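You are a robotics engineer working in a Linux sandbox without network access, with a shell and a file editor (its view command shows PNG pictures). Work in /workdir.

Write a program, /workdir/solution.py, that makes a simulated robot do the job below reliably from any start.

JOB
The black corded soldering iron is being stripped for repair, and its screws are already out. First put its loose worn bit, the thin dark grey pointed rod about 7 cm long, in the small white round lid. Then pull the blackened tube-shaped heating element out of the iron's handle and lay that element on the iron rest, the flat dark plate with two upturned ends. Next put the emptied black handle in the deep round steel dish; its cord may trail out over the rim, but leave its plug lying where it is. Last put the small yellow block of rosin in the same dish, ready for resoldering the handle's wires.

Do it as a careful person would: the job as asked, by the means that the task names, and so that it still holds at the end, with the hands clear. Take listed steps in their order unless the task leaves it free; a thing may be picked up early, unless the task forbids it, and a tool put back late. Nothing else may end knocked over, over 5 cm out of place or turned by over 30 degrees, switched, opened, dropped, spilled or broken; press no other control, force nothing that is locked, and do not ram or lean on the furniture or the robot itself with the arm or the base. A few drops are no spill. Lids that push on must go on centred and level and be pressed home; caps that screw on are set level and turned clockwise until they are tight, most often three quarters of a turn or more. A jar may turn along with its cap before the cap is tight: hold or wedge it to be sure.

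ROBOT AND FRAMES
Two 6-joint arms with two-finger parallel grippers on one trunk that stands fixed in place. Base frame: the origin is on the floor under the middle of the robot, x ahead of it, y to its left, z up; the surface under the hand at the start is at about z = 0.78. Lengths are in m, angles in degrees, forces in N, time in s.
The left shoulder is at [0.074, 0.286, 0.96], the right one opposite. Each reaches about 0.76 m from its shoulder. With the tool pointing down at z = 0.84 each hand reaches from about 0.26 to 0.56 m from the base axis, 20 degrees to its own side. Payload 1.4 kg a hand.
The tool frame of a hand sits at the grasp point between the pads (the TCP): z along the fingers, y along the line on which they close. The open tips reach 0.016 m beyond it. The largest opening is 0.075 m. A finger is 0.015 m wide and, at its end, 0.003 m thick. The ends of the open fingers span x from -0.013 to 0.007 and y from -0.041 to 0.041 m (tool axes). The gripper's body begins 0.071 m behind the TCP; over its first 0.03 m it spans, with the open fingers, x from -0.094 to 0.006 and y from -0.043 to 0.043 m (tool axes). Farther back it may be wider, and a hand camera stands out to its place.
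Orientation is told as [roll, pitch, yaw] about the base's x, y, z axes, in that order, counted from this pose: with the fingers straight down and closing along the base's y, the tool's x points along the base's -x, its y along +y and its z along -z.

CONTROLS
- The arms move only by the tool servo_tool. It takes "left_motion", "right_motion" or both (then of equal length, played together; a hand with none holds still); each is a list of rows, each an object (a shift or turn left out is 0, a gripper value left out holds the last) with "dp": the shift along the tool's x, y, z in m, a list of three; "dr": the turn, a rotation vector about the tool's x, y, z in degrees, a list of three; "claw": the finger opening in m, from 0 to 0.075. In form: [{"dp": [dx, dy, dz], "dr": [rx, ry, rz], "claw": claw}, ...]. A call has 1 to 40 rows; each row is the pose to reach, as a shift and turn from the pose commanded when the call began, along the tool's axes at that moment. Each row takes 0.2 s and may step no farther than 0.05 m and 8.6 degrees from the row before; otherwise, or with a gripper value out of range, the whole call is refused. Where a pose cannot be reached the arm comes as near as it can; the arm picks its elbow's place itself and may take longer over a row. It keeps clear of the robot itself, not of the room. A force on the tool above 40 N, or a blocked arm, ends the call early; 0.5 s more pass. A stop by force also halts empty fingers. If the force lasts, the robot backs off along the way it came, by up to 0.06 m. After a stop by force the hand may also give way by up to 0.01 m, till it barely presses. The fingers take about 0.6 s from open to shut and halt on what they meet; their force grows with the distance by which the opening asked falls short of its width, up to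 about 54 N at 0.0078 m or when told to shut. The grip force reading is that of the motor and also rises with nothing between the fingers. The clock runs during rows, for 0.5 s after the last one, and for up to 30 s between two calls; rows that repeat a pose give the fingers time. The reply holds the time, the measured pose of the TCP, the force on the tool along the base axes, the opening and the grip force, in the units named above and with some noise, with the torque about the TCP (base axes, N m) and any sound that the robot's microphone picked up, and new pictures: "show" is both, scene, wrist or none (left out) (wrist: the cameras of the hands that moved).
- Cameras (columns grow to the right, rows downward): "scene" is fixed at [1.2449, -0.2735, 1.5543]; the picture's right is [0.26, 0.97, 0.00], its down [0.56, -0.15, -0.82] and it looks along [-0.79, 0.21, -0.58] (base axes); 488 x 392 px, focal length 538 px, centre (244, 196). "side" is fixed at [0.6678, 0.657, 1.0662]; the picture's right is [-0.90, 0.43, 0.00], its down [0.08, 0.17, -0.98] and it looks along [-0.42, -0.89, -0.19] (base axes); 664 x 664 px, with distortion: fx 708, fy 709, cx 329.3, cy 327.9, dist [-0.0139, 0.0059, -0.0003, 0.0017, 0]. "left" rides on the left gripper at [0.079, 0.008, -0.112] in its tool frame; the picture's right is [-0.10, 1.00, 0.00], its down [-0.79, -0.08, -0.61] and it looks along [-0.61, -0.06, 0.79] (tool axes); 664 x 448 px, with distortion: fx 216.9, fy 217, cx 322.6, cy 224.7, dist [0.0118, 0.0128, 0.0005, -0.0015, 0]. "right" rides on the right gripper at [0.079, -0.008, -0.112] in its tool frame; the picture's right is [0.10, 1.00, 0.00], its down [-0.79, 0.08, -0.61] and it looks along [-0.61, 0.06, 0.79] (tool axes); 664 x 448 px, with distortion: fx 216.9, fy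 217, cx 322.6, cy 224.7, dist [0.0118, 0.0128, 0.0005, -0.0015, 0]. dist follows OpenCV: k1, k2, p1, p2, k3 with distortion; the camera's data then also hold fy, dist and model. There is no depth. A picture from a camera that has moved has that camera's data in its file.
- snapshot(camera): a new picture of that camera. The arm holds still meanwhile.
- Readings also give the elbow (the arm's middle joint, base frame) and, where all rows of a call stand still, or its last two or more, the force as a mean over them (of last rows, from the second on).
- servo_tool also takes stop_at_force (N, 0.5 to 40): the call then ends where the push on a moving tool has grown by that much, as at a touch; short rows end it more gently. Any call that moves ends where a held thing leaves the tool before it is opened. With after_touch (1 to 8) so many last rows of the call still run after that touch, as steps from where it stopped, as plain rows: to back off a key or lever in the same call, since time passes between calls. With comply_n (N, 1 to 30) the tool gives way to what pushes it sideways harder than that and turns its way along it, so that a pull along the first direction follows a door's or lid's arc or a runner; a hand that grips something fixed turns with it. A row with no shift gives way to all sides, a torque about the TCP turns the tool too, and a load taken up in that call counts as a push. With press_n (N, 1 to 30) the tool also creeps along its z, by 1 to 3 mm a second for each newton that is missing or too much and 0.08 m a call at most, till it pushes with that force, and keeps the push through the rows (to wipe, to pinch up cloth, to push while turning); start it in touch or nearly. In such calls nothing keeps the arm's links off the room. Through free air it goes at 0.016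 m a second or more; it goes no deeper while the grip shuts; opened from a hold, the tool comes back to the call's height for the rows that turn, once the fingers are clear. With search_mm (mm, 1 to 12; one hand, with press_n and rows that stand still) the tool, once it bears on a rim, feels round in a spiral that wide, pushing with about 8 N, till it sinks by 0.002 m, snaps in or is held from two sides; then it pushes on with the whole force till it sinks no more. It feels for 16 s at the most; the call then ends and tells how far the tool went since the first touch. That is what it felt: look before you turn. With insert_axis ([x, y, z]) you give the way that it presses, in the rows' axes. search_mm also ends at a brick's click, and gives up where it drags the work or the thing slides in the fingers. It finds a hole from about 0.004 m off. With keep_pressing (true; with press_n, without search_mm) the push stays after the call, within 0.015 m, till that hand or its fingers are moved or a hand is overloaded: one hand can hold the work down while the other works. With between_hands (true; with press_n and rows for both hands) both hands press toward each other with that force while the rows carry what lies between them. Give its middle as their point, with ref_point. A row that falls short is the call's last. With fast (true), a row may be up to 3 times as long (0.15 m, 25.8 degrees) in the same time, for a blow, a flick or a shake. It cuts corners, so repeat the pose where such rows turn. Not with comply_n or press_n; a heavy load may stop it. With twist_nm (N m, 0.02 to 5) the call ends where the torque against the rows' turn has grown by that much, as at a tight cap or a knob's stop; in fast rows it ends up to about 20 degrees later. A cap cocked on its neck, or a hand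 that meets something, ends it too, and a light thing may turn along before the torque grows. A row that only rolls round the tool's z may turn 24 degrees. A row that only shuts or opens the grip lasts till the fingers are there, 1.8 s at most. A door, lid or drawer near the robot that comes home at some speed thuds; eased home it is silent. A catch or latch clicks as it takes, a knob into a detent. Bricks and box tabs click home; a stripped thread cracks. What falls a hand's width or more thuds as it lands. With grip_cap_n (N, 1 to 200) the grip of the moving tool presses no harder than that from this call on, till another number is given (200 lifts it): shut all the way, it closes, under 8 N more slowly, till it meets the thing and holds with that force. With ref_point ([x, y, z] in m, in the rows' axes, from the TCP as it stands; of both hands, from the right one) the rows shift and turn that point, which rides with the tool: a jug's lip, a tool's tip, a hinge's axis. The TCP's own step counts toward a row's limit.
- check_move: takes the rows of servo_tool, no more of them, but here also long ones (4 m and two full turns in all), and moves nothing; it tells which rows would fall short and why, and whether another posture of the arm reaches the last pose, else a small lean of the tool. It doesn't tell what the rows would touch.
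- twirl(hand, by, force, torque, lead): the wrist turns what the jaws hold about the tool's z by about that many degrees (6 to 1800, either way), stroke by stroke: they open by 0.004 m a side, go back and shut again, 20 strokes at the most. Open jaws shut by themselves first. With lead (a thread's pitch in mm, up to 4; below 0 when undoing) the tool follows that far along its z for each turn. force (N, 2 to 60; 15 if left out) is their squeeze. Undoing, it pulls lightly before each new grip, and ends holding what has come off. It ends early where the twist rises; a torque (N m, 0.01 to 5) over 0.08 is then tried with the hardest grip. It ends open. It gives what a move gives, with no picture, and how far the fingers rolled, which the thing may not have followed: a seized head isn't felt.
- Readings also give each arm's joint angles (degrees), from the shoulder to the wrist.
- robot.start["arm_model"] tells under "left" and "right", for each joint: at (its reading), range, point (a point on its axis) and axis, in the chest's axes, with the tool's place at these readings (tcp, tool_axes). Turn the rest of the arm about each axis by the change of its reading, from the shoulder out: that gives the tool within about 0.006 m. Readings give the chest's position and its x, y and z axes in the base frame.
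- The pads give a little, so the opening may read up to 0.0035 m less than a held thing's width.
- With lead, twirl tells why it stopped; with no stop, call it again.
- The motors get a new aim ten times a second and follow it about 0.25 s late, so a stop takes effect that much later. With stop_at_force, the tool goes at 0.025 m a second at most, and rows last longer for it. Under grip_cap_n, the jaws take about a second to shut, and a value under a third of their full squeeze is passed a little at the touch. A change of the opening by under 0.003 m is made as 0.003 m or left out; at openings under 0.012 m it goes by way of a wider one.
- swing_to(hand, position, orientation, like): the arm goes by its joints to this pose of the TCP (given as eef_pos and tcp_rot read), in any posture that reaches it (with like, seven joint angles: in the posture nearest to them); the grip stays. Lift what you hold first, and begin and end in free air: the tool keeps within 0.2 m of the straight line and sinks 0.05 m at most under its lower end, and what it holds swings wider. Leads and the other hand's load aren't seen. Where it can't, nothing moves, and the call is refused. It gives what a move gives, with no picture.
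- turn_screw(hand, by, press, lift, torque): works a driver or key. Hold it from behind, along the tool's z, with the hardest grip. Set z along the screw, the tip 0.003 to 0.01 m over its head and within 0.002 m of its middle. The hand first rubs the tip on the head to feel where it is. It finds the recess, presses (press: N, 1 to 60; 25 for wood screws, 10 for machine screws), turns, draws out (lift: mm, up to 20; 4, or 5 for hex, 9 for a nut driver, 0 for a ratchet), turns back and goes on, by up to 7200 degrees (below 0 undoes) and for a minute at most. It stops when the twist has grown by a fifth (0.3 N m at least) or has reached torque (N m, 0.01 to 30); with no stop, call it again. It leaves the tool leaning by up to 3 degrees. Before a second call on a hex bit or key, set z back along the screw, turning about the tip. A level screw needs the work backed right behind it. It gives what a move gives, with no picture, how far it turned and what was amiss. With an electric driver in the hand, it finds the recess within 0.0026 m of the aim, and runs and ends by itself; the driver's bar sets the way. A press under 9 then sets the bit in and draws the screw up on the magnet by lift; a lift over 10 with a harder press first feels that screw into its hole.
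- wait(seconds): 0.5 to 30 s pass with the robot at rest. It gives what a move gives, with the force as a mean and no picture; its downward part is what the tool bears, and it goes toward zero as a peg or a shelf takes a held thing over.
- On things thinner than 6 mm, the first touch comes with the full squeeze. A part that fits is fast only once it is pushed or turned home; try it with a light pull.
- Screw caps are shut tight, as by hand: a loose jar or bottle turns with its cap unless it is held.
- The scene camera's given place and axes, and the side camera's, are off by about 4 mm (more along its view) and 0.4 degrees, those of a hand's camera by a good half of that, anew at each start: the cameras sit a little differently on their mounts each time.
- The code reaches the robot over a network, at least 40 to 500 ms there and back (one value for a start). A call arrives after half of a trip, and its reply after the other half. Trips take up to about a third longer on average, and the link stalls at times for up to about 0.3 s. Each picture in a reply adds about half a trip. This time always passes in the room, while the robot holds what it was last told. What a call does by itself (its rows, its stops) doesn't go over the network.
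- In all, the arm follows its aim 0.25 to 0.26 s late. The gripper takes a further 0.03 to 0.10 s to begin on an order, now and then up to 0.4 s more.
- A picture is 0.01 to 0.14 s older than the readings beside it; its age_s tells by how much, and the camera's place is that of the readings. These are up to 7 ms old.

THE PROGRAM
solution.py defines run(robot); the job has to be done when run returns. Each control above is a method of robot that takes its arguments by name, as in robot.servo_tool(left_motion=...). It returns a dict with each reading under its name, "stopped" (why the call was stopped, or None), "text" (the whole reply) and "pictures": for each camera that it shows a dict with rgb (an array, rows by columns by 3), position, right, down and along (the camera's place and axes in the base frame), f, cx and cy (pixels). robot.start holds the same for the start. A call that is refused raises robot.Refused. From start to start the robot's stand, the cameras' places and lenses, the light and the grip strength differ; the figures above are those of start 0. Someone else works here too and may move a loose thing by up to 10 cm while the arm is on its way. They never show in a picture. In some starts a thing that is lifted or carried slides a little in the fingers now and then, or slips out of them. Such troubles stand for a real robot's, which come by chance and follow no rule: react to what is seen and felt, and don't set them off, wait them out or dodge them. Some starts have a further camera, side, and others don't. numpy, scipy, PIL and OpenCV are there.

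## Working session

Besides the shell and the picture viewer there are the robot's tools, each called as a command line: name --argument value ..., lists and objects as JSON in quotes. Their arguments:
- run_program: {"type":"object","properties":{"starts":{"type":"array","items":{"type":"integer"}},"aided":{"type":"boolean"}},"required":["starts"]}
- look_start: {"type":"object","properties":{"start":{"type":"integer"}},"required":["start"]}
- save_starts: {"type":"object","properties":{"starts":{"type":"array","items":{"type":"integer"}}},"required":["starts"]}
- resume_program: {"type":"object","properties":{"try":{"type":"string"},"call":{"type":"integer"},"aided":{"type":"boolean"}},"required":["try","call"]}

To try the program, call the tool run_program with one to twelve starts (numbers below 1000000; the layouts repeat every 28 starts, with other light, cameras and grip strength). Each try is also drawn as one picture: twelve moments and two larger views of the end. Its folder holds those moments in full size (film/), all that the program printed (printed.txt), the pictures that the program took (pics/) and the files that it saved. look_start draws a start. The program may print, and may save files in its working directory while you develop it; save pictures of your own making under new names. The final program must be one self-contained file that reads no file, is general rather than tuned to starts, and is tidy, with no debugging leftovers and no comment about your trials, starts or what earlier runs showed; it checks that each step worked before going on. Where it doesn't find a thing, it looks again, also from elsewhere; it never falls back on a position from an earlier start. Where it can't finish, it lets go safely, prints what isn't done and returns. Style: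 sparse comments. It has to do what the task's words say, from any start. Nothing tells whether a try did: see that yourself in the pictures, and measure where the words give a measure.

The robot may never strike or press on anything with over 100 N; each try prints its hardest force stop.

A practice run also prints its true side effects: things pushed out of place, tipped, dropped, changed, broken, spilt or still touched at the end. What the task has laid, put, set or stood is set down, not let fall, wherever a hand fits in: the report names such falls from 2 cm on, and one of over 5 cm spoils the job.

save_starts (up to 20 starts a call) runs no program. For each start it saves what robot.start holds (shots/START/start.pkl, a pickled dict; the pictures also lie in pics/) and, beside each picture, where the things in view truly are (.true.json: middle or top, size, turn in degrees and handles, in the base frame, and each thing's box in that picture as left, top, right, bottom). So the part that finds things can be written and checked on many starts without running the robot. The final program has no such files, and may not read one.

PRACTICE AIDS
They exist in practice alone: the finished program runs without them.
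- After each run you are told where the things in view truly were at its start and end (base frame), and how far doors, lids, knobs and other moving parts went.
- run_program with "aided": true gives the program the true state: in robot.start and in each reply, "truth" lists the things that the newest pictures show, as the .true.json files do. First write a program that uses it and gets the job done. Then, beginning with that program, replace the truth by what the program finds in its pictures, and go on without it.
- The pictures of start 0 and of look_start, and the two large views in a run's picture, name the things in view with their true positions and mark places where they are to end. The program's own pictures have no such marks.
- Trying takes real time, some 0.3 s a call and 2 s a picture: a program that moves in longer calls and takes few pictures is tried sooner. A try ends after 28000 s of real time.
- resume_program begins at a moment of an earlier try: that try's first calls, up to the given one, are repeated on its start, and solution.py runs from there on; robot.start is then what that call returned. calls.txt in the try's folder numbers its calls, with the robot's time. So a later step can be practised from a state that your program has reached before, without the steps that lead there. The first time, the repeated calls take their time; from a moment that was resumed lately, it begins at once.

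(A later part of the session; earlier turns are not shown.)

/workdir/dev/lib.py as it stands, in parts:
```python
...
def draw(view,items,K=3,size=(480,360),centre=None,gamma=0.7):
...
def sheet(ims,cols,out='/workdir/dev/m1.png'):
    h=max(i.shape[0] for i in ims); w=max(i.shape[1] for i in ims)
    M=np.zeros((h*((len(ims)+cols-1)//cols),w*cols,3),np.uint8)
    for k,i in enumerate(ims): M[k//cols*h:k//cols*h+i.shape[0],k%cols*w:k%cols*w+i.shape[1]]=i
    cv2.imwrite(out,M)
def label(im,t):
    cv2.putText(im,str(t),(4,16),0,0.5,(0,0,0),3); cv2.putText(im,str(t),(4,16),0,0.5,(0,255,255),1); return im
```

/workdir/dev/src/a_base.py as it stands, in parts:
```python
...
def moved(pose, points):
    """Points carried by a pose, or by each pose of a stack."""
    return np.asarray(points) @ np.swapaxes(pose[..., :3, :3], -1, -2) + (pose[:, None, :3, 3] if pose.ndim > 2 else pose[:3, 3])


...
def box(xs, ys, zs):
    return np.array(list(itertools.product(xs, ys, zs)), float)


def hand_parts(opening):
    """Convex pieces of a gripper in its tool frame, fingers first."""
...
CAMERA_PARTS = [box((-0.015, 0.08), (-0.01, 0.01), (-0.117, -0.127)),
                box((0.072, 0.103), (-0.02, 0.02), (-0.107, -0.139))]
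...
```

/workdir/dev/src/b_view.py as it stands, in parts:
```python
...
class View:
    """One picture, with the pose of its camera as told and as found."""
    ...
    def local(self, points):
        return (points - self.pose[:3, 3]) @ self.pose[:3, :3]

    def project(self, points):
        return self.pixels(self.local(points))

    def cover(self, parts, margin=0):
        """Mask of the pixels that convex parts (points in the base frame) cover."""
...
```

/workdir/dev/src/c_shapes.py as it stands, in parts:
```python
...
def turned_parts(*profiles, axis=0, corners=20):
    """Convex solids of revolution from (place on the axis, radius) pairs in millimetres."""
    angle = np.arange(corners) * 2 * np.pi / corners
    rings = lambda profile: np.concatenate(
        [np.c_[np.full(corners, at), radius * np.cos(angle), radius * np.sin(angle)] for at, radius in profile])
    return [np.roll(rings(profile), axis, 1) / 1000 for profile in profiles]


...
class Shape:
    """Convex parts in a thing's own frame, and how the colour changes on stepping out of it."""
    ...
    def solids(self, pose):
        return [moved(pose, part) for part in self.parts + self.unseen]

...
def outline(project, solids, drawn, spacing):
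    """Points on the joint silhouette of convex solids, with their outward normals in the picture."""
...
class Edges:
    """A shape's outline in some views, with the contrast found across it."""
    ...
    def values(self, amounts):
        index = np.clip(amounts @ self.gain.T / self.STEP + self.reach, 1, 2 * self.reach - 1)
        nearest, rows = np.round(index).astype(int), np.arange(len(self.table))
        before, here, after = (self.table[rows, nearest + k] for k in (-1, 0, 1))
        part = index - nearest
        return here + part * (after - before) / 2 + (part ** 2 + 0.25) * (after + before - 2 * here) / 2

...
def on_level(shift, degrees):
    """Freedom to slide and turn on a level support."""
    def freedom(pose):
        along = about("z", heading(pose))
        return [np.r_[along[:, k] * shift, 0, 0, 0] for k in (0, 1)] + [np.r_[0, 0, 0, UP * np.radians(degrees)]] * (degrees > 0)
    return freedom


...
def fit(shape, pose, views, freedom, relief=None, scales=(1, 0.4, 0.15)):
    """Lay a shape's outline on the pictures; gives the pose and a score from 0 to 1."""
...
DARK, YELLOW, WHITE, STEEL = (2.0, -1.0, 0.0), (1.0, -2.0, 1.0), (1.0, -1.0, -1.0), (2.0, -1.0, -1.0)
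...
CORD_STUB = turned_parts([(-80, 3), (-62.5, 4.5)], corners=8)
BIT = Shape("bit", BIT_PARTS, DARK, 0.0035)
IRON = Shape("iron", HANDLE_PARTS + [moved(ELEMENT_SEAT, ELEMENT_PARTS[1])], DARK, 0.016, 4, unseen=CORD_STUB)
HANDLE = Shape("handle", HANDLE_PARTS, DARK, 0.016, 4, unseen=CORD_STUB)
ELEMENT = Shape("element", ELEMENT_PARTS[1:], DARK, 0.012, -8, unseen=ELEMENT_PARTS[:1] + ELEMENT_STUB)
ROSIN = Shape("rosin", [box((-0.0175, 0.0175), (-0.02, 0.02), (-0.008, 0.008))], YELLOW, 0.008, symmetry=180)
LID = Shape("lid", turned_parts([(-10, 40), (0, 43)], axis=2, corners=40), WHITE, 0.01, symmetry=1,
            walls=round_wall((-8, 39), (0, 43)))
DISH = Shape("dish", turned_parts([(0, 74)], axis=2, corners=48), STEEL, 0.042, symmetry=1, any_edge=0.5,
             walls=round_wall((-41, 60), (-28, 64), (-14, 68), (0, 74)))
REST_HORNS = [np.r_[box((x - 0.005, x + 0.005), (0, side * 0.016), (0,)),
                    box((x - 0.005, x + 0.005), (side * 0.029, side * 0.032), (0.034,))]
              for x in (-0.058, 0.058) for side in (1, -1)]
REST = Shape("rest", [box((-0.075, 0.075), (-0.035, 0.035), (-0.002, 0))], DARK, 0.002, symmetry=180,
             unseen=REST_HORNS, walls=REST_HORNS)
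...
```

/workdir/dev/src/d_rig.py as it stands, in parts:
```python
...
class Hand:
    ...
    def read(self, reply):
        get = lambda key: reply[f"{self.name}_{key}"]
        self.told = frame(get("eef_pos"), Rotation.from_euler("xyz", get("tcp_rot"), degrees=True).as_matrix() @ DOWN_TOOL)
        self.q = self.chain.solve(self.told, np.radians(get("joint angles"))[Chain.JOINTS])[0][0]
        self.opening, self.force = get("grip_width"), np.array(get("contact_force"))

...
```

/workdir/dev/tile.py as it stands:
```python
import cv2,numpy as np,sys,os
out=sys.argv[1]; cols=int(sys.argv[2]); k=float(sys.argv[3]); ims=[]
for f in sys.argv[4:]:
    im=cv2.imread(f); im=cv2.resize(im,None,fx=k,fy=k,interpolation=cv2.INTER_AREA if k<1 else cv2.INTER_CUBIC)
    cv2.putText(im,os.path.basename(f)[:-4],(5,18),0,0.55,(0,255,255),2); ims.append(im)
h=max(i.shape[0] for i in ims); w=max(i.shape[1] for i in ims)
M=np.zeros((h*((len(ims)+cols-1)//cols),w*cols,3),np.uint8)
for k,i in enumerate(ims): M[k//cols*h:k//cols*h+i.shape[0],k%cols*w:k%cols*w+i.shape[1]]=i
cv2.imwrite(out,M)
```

```bash
cd /workdir; ls runs/005_start1/pics | grep png | tail -22 | tr '\n' ' '; python3 - <<'E'
import pickle,cv2,numpy as np
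L,V=pickle.load(open('runs/005_start1/log.pkl','rb'))
T=[e for e in L if e[0]=='state'][-1][2]['truth']
for n in ('soldering iron','iron heating element','old soldering bit','soldering iron cord','steel parts dish'): print(T[n])
E
python3 dev/tile.py dev/m1.png 3 1 runs/005_start1/pics/{157_right,162_right,164_side,159_side,163_scene,138_left}.png
```

```text
147_left.png 148_scene.png 149_side.png 152_left.png 153_scene.png 154_side.png 157_right.png 158_scene.png 159_side.png 161_right.png 162_scene.png 163_side.png 166_right.png 171_right.png 173_scene.png 174_side.png 177_right.png 178_scene.png 179_side.png 181_right.png 182_scene.png 183_side.png {'name': 'soldering iron', 'centre': [0.578, -0.065, 0.819], 'size': [0.045, 0.039, 0.125], 'yaw': 83.0, 'tilt': 95, 'foot_top_z': [0.793, 0.844]}
{'name': 'iron heating element', 'centre': [0.429, 0.222, 0.796], 'size': [0.036, 0.036, 0.093], 'yaw': -90.0, 'tilt': 97, 'foot_top_z': [0.77, 0.821]}
{'name': 'old soldering bit', 'centre': [0.543, 0.122, 0.787], 'size': [0.007, 0.007, 0.072], 'yaw': -165.0, 'tilt': 90, 'foot_top_z': [0.783, 0.792]}
{'name': 'soldering iron cord', 'centre': [0.514, -0.253, 0.779], 'corners': [[0.812, -0.289, 0.803], [0.499, -0.056, 0.826], [0.35, -0.29, 0.755], [0.75, -0.313, 0.795]], 'top_z': 0.826}
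{'name': 'steel parts dish', 'centre': [0.58, -0.06, 0.801], 'size': [0.15, 0.146, 0.042], 'yaw': -90.0, 'tilt': 0, 'foot_top_z': [0.78, 0.822]}[ WARN:0@0.016] global loadsave.cpp:275 findDecoder imread_('runs/005_start1/pics/162_right.png'): can't open/read file: check file path/integrity
Traceback (most recent call last):
  File "/workdir/dev/tile.py", line 4, in <module>
    im=cv2.imread(f); im=cv2.resize(im,None,fx=k,fy=k,interpolation=cv2.INTER_AREA if k<1 else cv2.INTER_CUBIC)
                         ~~~~~~~~~~^^^^^^^^^^^^^^^^^^^^^^^^^^^^^^^^^^^^^^^^^^^^^^^^^^^^^^^^^^^^^^^^^^^^^^^^^^^^
cv2.error: OpenCV(4.12.0) /io/opencv/modules/imgproc/src/resize.cpp:4208: error: (-215:Assertion failed) !ssize.empty() in function 'resize'
```

View /workdir/dev/m1.png

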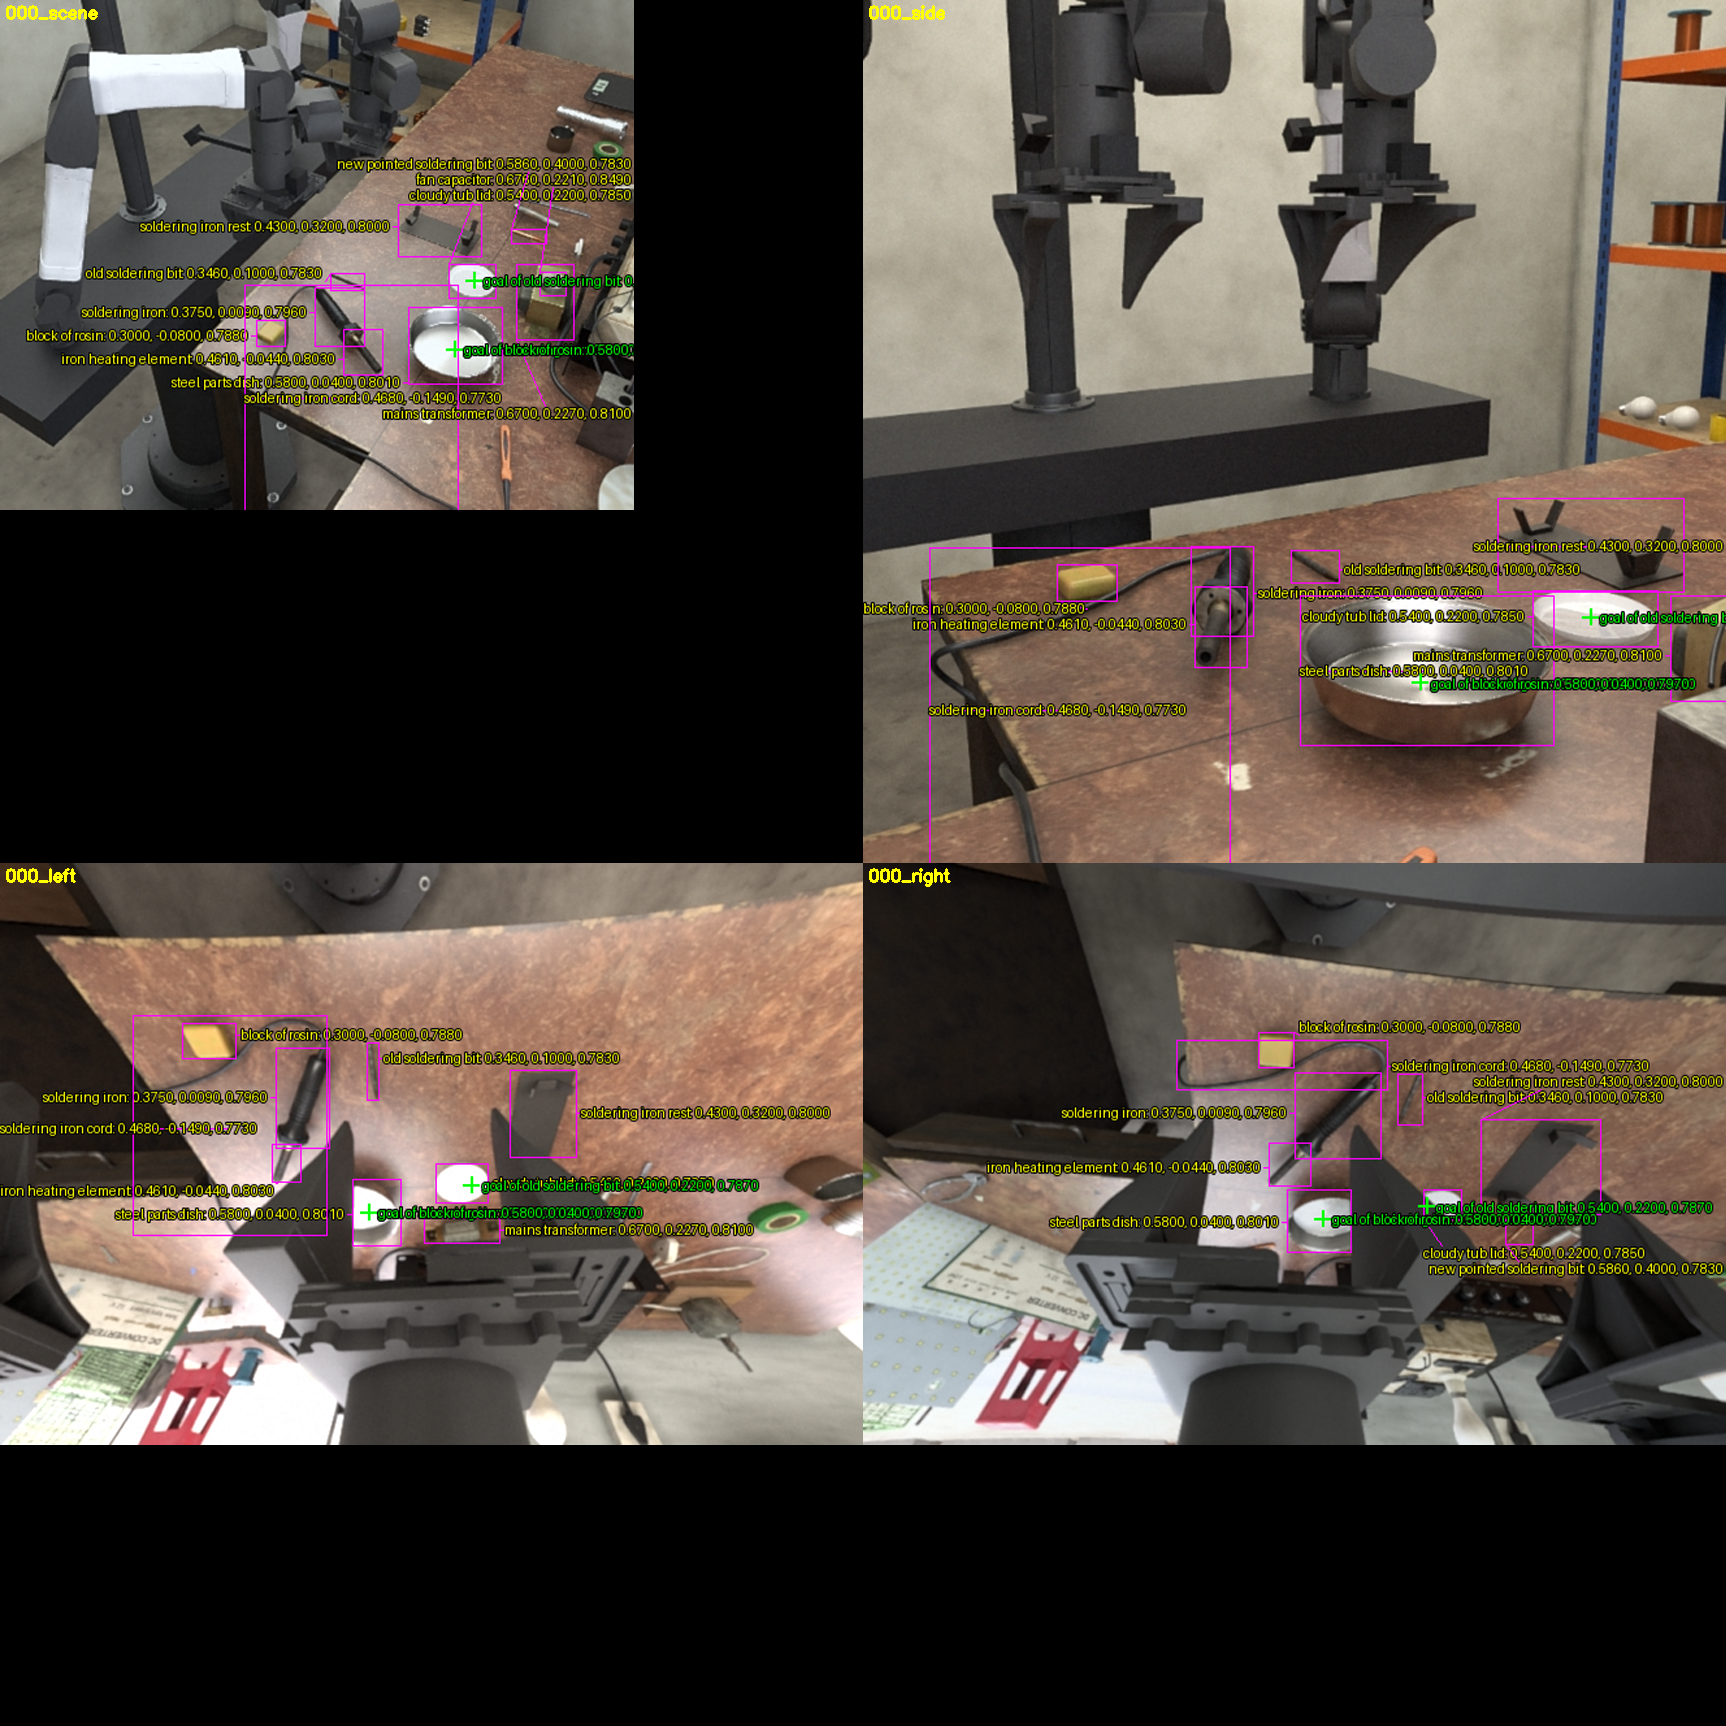

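```bash
cd /workdir; cat >> dev/lib.py <<'E'
SH={s.name:s for s in (BIT,IRON,HANDLE,ELEMENT,ROSIN,LID,DISH,REST)}
class Run:
    def __init__(self,tag):
        self.dir=sorted(glob.glob(f'/workdir/runs/{tag}*'))[0]
        self.log,self.recs=pickle.load(open(self.dir+'/log.pkl','rb'))
        files=sorted(glob.glob(self.dir+'/pics/*.png'),key=lambda f:int(f.split('/')[-1].split('_')[0]))
        self.pics={(0,c):(p,f'{self.dir}/pics/000_{c}.png') for c,p in self.log[0][2]['pictures'].items()}
        files=[f for f in files if not f.split('/')[-1].startswith('000_')]
        n=0; self.calls={}
        for name,k,r in self.log[1:]:
            if name=='state': continue
            n+=1; self.calls[n]=(name,k,r)
            for c,p in (r.get('pictures') or {}).items():
                f=next(f for f in files if f.endswith(c+'.png')); files.remove(f); self.pics[(n,c)]=(p,f)
        self.states={k:r for name,k,r in self.log if name=='state'}
    def picture(self,n,c):
        p,f=self.pics[(n,c)]; return {**p,'rgb':cv2.imread(f)[:,:,::-1].copy()}
    def view(self,n,c=None):
        r=next(r for r in self.recs if r['n']==n and c in (None,r['camera']))
        v=View(r['camera'],self.picture(n,r['camera'])); v.pose=r['pose']; v.n=n; v.hands=r['hands']; v.located=r.get('located')
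        v.clear=1-v.cover([moved(p,q) for h,(p,o) in r['hands'].items() for q in hand_parts(o)+CAMERA_PARTS*(h!=v.camera)],5)
        return v
    def state(self,n):
        k=min([k for k in self.states if k>=n] or [max(self.states)]); s=self.states[k]; return {**s['poses'],**s['held']},s['truth']
    def numbers(self,cams=('left','right','side','scene')): return [r['n'] for r in self.recs if r['camera'] in cams and r['n']>0]
def zoomed(view,shape,pose,size=(480,360),fill=0.7,extra=(),gamma=0.7):
    ext=np.ptp(view.project(np.concatenate(shape.solids(pose))),axis=0); K=float(np.clip(fill*min(size[0]/ext[0],size[1]/ext[1]),0.6,8))
    return label(draw(view,[(shape,pose),*extra],K,size,gamma=gamma),f'{view.n} {view.camera} x{K:.1f}')
E
cat > dev/v.py <<'E'
# v.py RUN SHAPE n n n ...   (SHAPE 'all' shows whole pictures; prefix '-' hides outlines)
exec(open('/workdir/dev/lib.py').read())
R=Run(sys.argv[1]); name=sys.argv[2]; bare=name.startswith('-'); name=name.lstrip('-'); ims=[]
for a in sys.argv[3:]:
    n=int(a); v=R.view(n); P,T=R.state(n)
    if name=='all':
        im=np.ascontiguousarray((255*(v.rgb[:,:,::-1]/255)**0.8).astype('u1'))
        for k,p in ({} if bare else P).items():
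            if v.local(p[:3,3])[2]>0.03:
                for u in v.project(outline(v.project,SH[k].solids(p),len(SH[k].parts),6)[0]): cv2.circle(im,(int(round(u[0])),int(round(u[1]))),1,(0,255,0),-1)
        if im.shape[0]>448: im=cv2.resize(im,None,fx=448/im.shape[0],fy=448/im.shape[0],interpolation=cv2.INTER_AREA)
        ims.append(label(im,f'{n} {v.camera}'))
    else:
        sh=SH[name]
        if bare: sh=Shape('x',[],DARK,unseen=sh.parts); outline=lambda *a:(np.zeros((0,3)),None)
        ims.append(zoomed(v,sh,P[name],size=(520,390)))
sheet(ims,3 if name!='all' else 2)
E
python3 dev/v.py 005 -dish 157 159 162 163 164 154 2>&1 | tail -1;  python3 dev/v.py 005 -dish 157 159 158 162 163 164
```

```text
StopIteration
```

View /workdir/dev/m1.png

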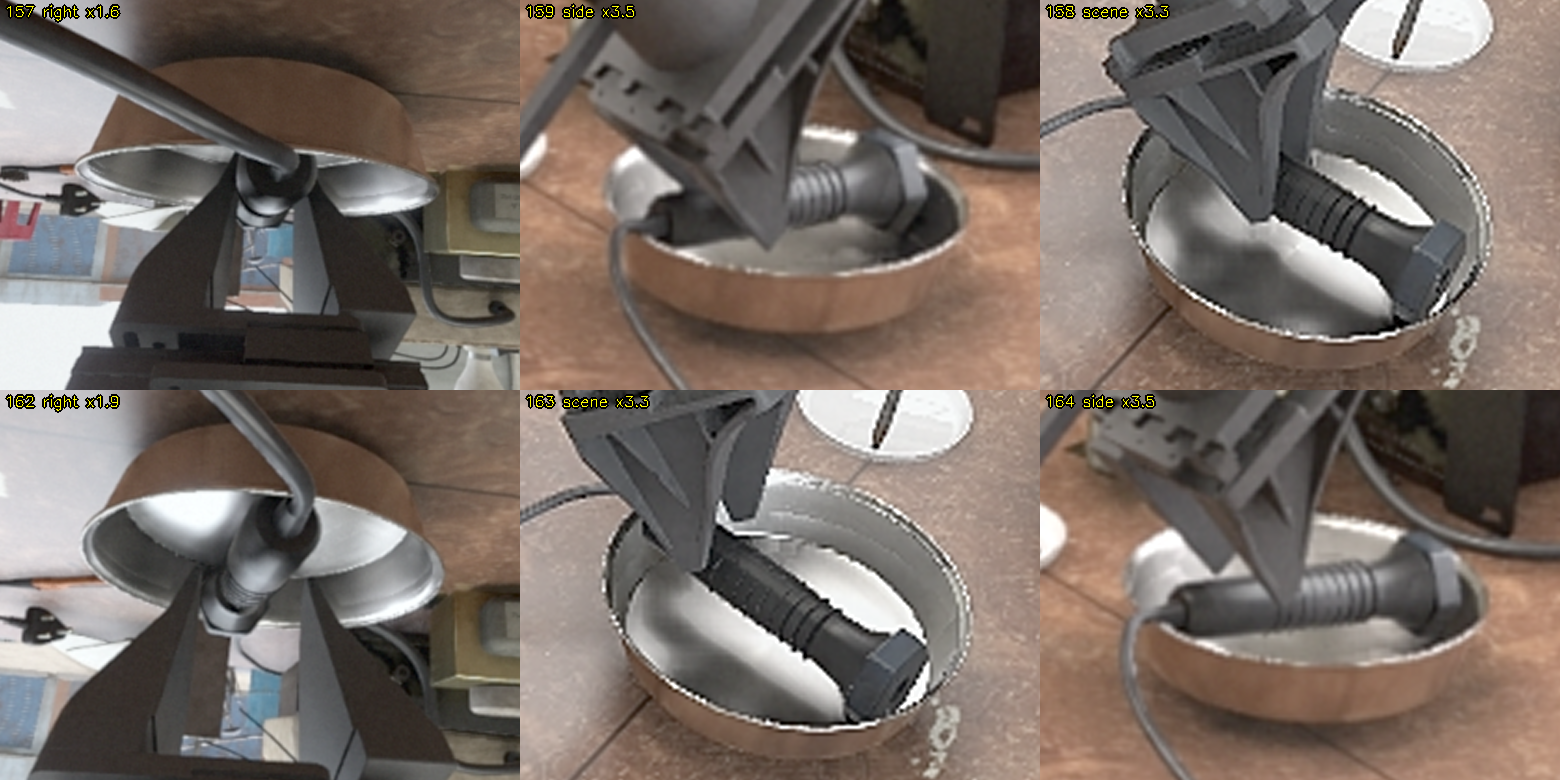

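```bash
cd /workdir; cat > dev/v2.py <<'E'
exec(open('/workdir/dev/lib.py').read())
R=Run(sys.argv[1]); ims=[]
for a in sys.argv[2:]:
    name,n=a.split(':'); v=R.view(int(n)); P,T=R.state(int(n)); ims.append(zoomed(v,SH[name],P[name],size=(480,330),fill=0.8))
sheet(ims,4)
E
python3 dev/v2.py 005 rosin:166 rosin:168 rosin:5 rosin:14 iron:58 iron:60 iron:79 iron:86 element:120 element:138 element:140 element:139 lid:34 lid:36 rest:122 rest:14
```

```text
(no output)
```

View /workdir/dev/m1.png

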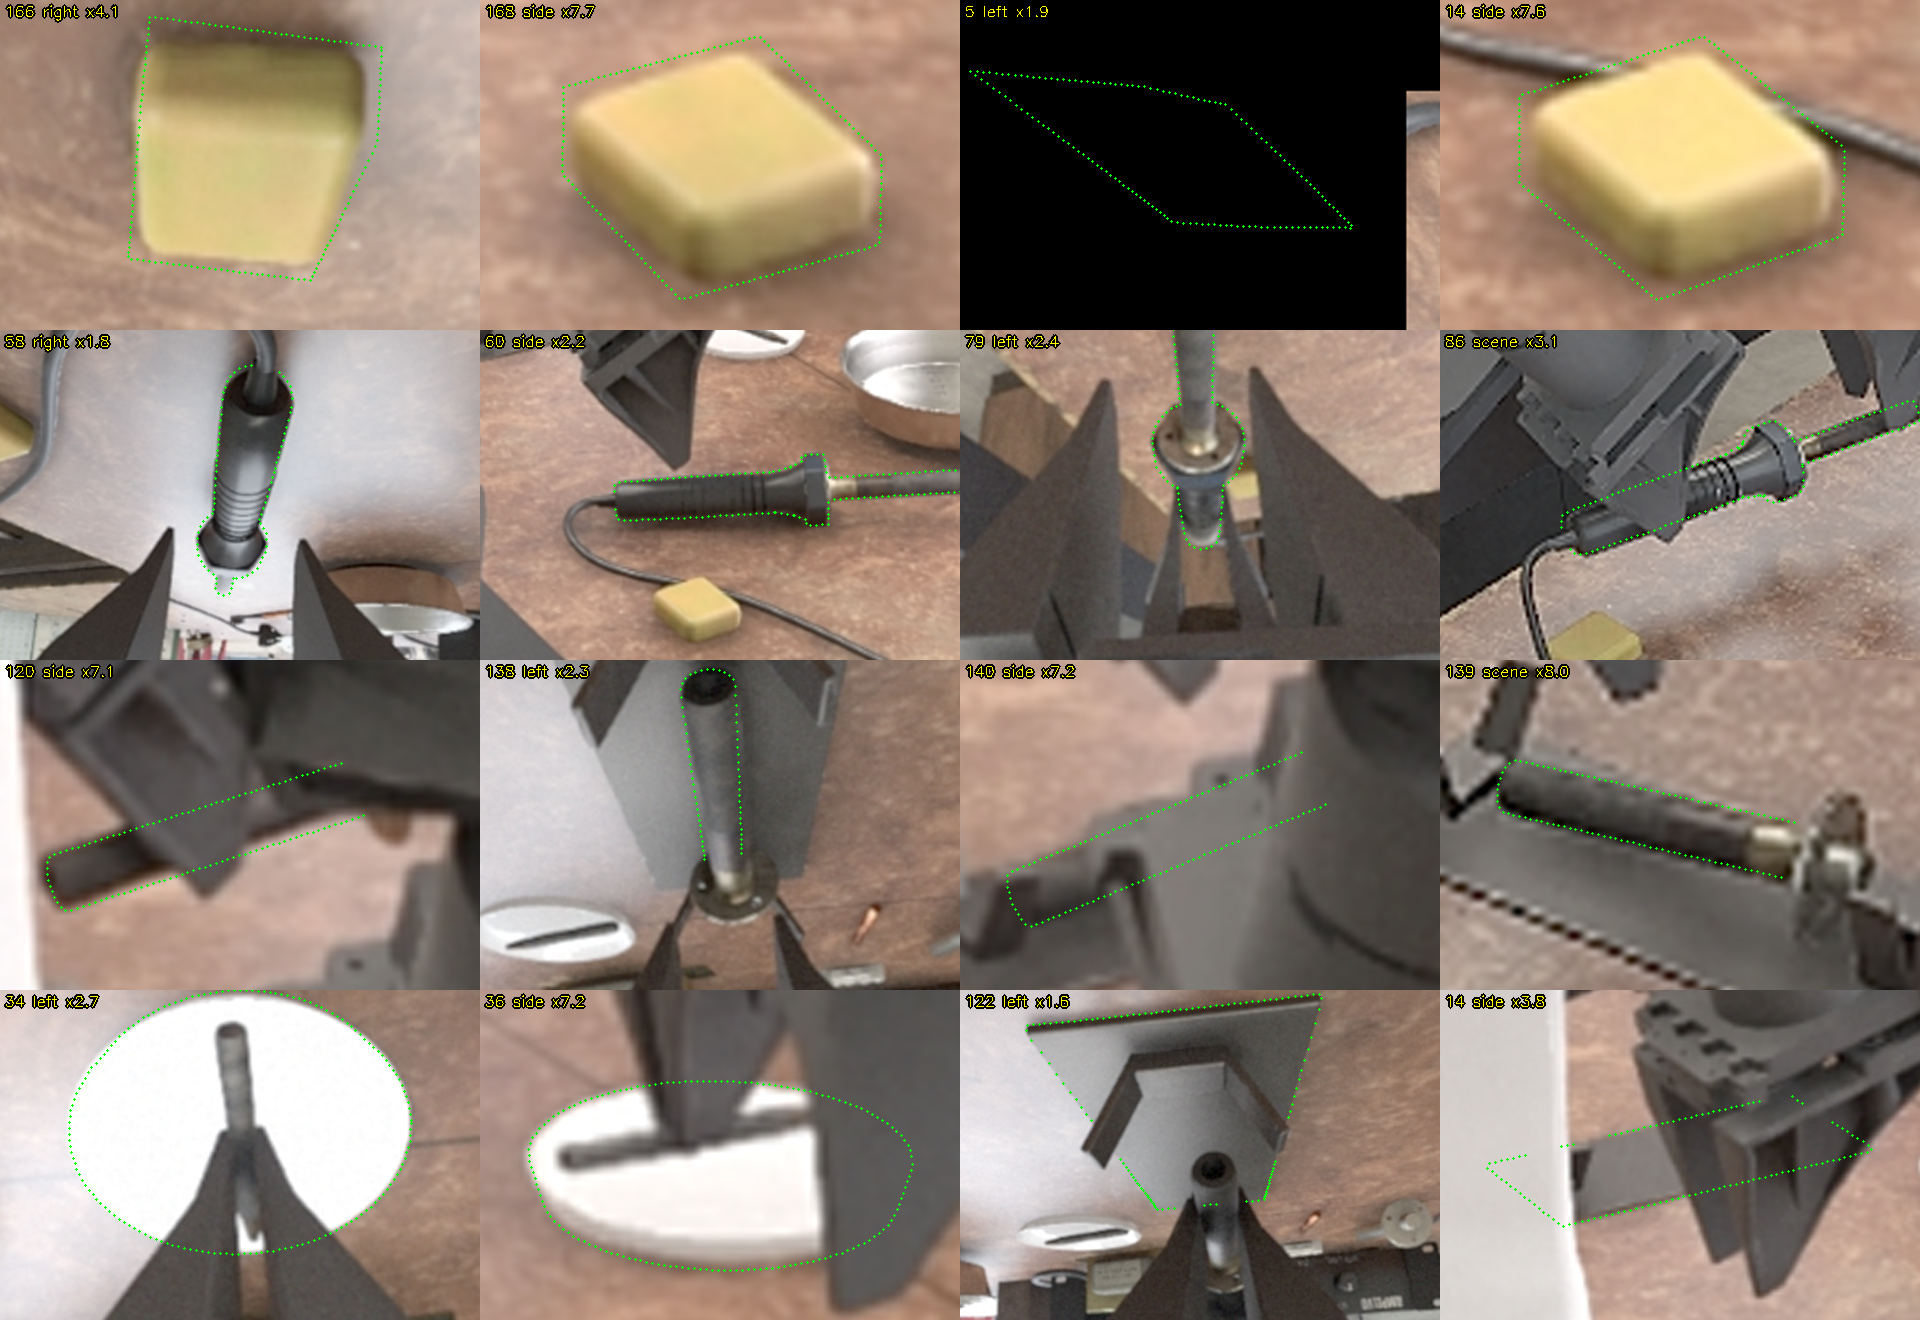

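```bash
cd /workdir; cat > dev/s1.py <<'E'
exec(open('/workdir/dev/lib.py').read())
R=Run('005')
def ball(r):
    d=np.array([[np.cos(a)*np.cos(e),np.sin(a)*np.cos(e),np.sin(e)] for a in np.radians(range(0,360,30)) for e in np.radians([-60,-30,0,30,60])]+[[0,0,1],[0,0,-1]])
    return d*r
def rosin(p):
    a,b,h,r=np.array(p)/1000
    P=(box((r-a,a-r),(r-b,b-r),(r-0.008,h-0.008-r))[:,None]+ball(r)).reshape(-1,3)
    return Shape('r',[P[ConvexHull(P).vertices]],YELLOW,0.008,symmetry=180)
def lid(p): return Shape('l',turned_parts([(-10,p[0]),(p[2],p[1])],axis=2,corners=40),WHITE,0.01,symmetry=1)
def dish(p): return Shape('d',turned_parts([(p[1],p[0])],axis=2,corners=48),STEEL,0.042,symmetry=1,any_edge=0.5)
def iron(p):
    H=turned_parts([(p[0],p[1]),(-20,p[2]),(p[3],p[2])],[(p[3],p[2]),(43,p[4])],[(43,p[4]),(p[5],17.5)],[(p[5],p[6]),(62.5,p[6])])
    return Shape('i',H+turned_parts([(62.5,p[7]),(p[8],p[7])]),DARK,0.016,4,unseen=CORD_STUB)
def bit(p): return Shape('b',turned_parts([(-36,p[0]),(p[1],p[0]),(p[3],p[2])],corners=12),DARK,0.0035)
def rest(p): return Shape('t',[box((-p[0]/1e3,p[0]/1e3),(-p[1]/1e3,p[1]/1e3),(-0.002,p[2]/1e3))],DARK,0.002,symmetry=180,unseen=REST_HORNS)
def tune(make,p,name,ns,steps):
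    V=[R.view(n) for n in ns]; pose=R.state(ns[0])[0][name]; p=np.array(p,float); steps=np.array(steps,float)
    def ev(p):
        sh=make(p); fr=on_level(0.004,4*(sh.symmetry>1)); q,_=fit(sh,pose,V,fr,scales=(0.5,0.15))
        return Edges(sh,q,V,np.array(fr(q))*0.01,None).values(np.zeros((1,len(fr(q))))).mean(),q
    best,pose=ev(p); print(name,'start',round(best,3))
    for it in range(5):
        for i in range(len(p)):
            for sg in (1,-1):
                while True:
                    t=p.copy(); t[i]+=sg*steps[i]; s,q=ev(t)
                    if s>best+1e-3: best,p,pose=s,t,q
                    else: break
        steps*=0.65
    print(name,p.round(1),round(best,3),[round(fit(make(p),pose,[v],on_level(0.004,0))[1],2) for v in V])
tune(rosin,[17.5,20,16,4],'rosin',[13,14,3,6,12,16,58,59,60],[.7,.7,.7,1])
tune(lid,[40,43,0],'lid',[13,14,2,5,6,30,34,38,53,55],[1,.7,.7])
tune(dish,[74,0],'dish',[13,14,3,5,6,12,30,58,59,60],[1,1])
tune(iron,[-62.5,11,12.2,32,14.5,50,21,6.6,148],'iron',[13,14,3,6,12,16,58,59,60,62],[1,.5,.5,3,1,2,1,.5,1.5])
tune(bit,[3.5,24,0.8,36],'bit',[13,14,2,3,5,12,16],[.3,3,.4,1])
tune(rest,[75,35,0],'rest',[13,2,5,8,30,34,38,53,54],[1,1,.7])
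E
python3 dev/s1.py
```

```text
rosin start 0.536
rosin [17.5 19.3 16.   4.2] 0.541 [0.58, 0.58, 0.57, 0.53, 0.54, 0.55, 0.53, 0.57, 0.56]
lid start 0.684
lid [36.4 43.4 -0.7] 0.731 [0.78, 0.8, 0.38, 0.56, 0.83, 0.74, 0.55, 0.68, 0.75, 0.81]
dish start 0.679
dish [75.6 -1. ] 0.711 [0.65, 0.8, 0.76, 0.57, 0.68, 0.0, 0.0, 0.58, 0.69, 0.82]
iron start 0.677
iron [-60.5  11.   12.7  32.   12.5  51.4  20.    7.1 146.5] 0.717 [0.78, 0.61, 0.76, 0.74, 0.67, 0.78, 0.79, 0.79, 0.61, 0.78]
bit start 0.708
bit [ 3.5 27.   0.8 36. ] 0.709 [0.83, 0.73, 0.69, 0.65, 0.64, 0.73, 0.76]
rest start 0.666
rest [75. 35.  0.] 0.666 [0.68, 0.68, 0.65, 0.63, 0.0, 0.0, 0.0, 0.64, 0.64]
```

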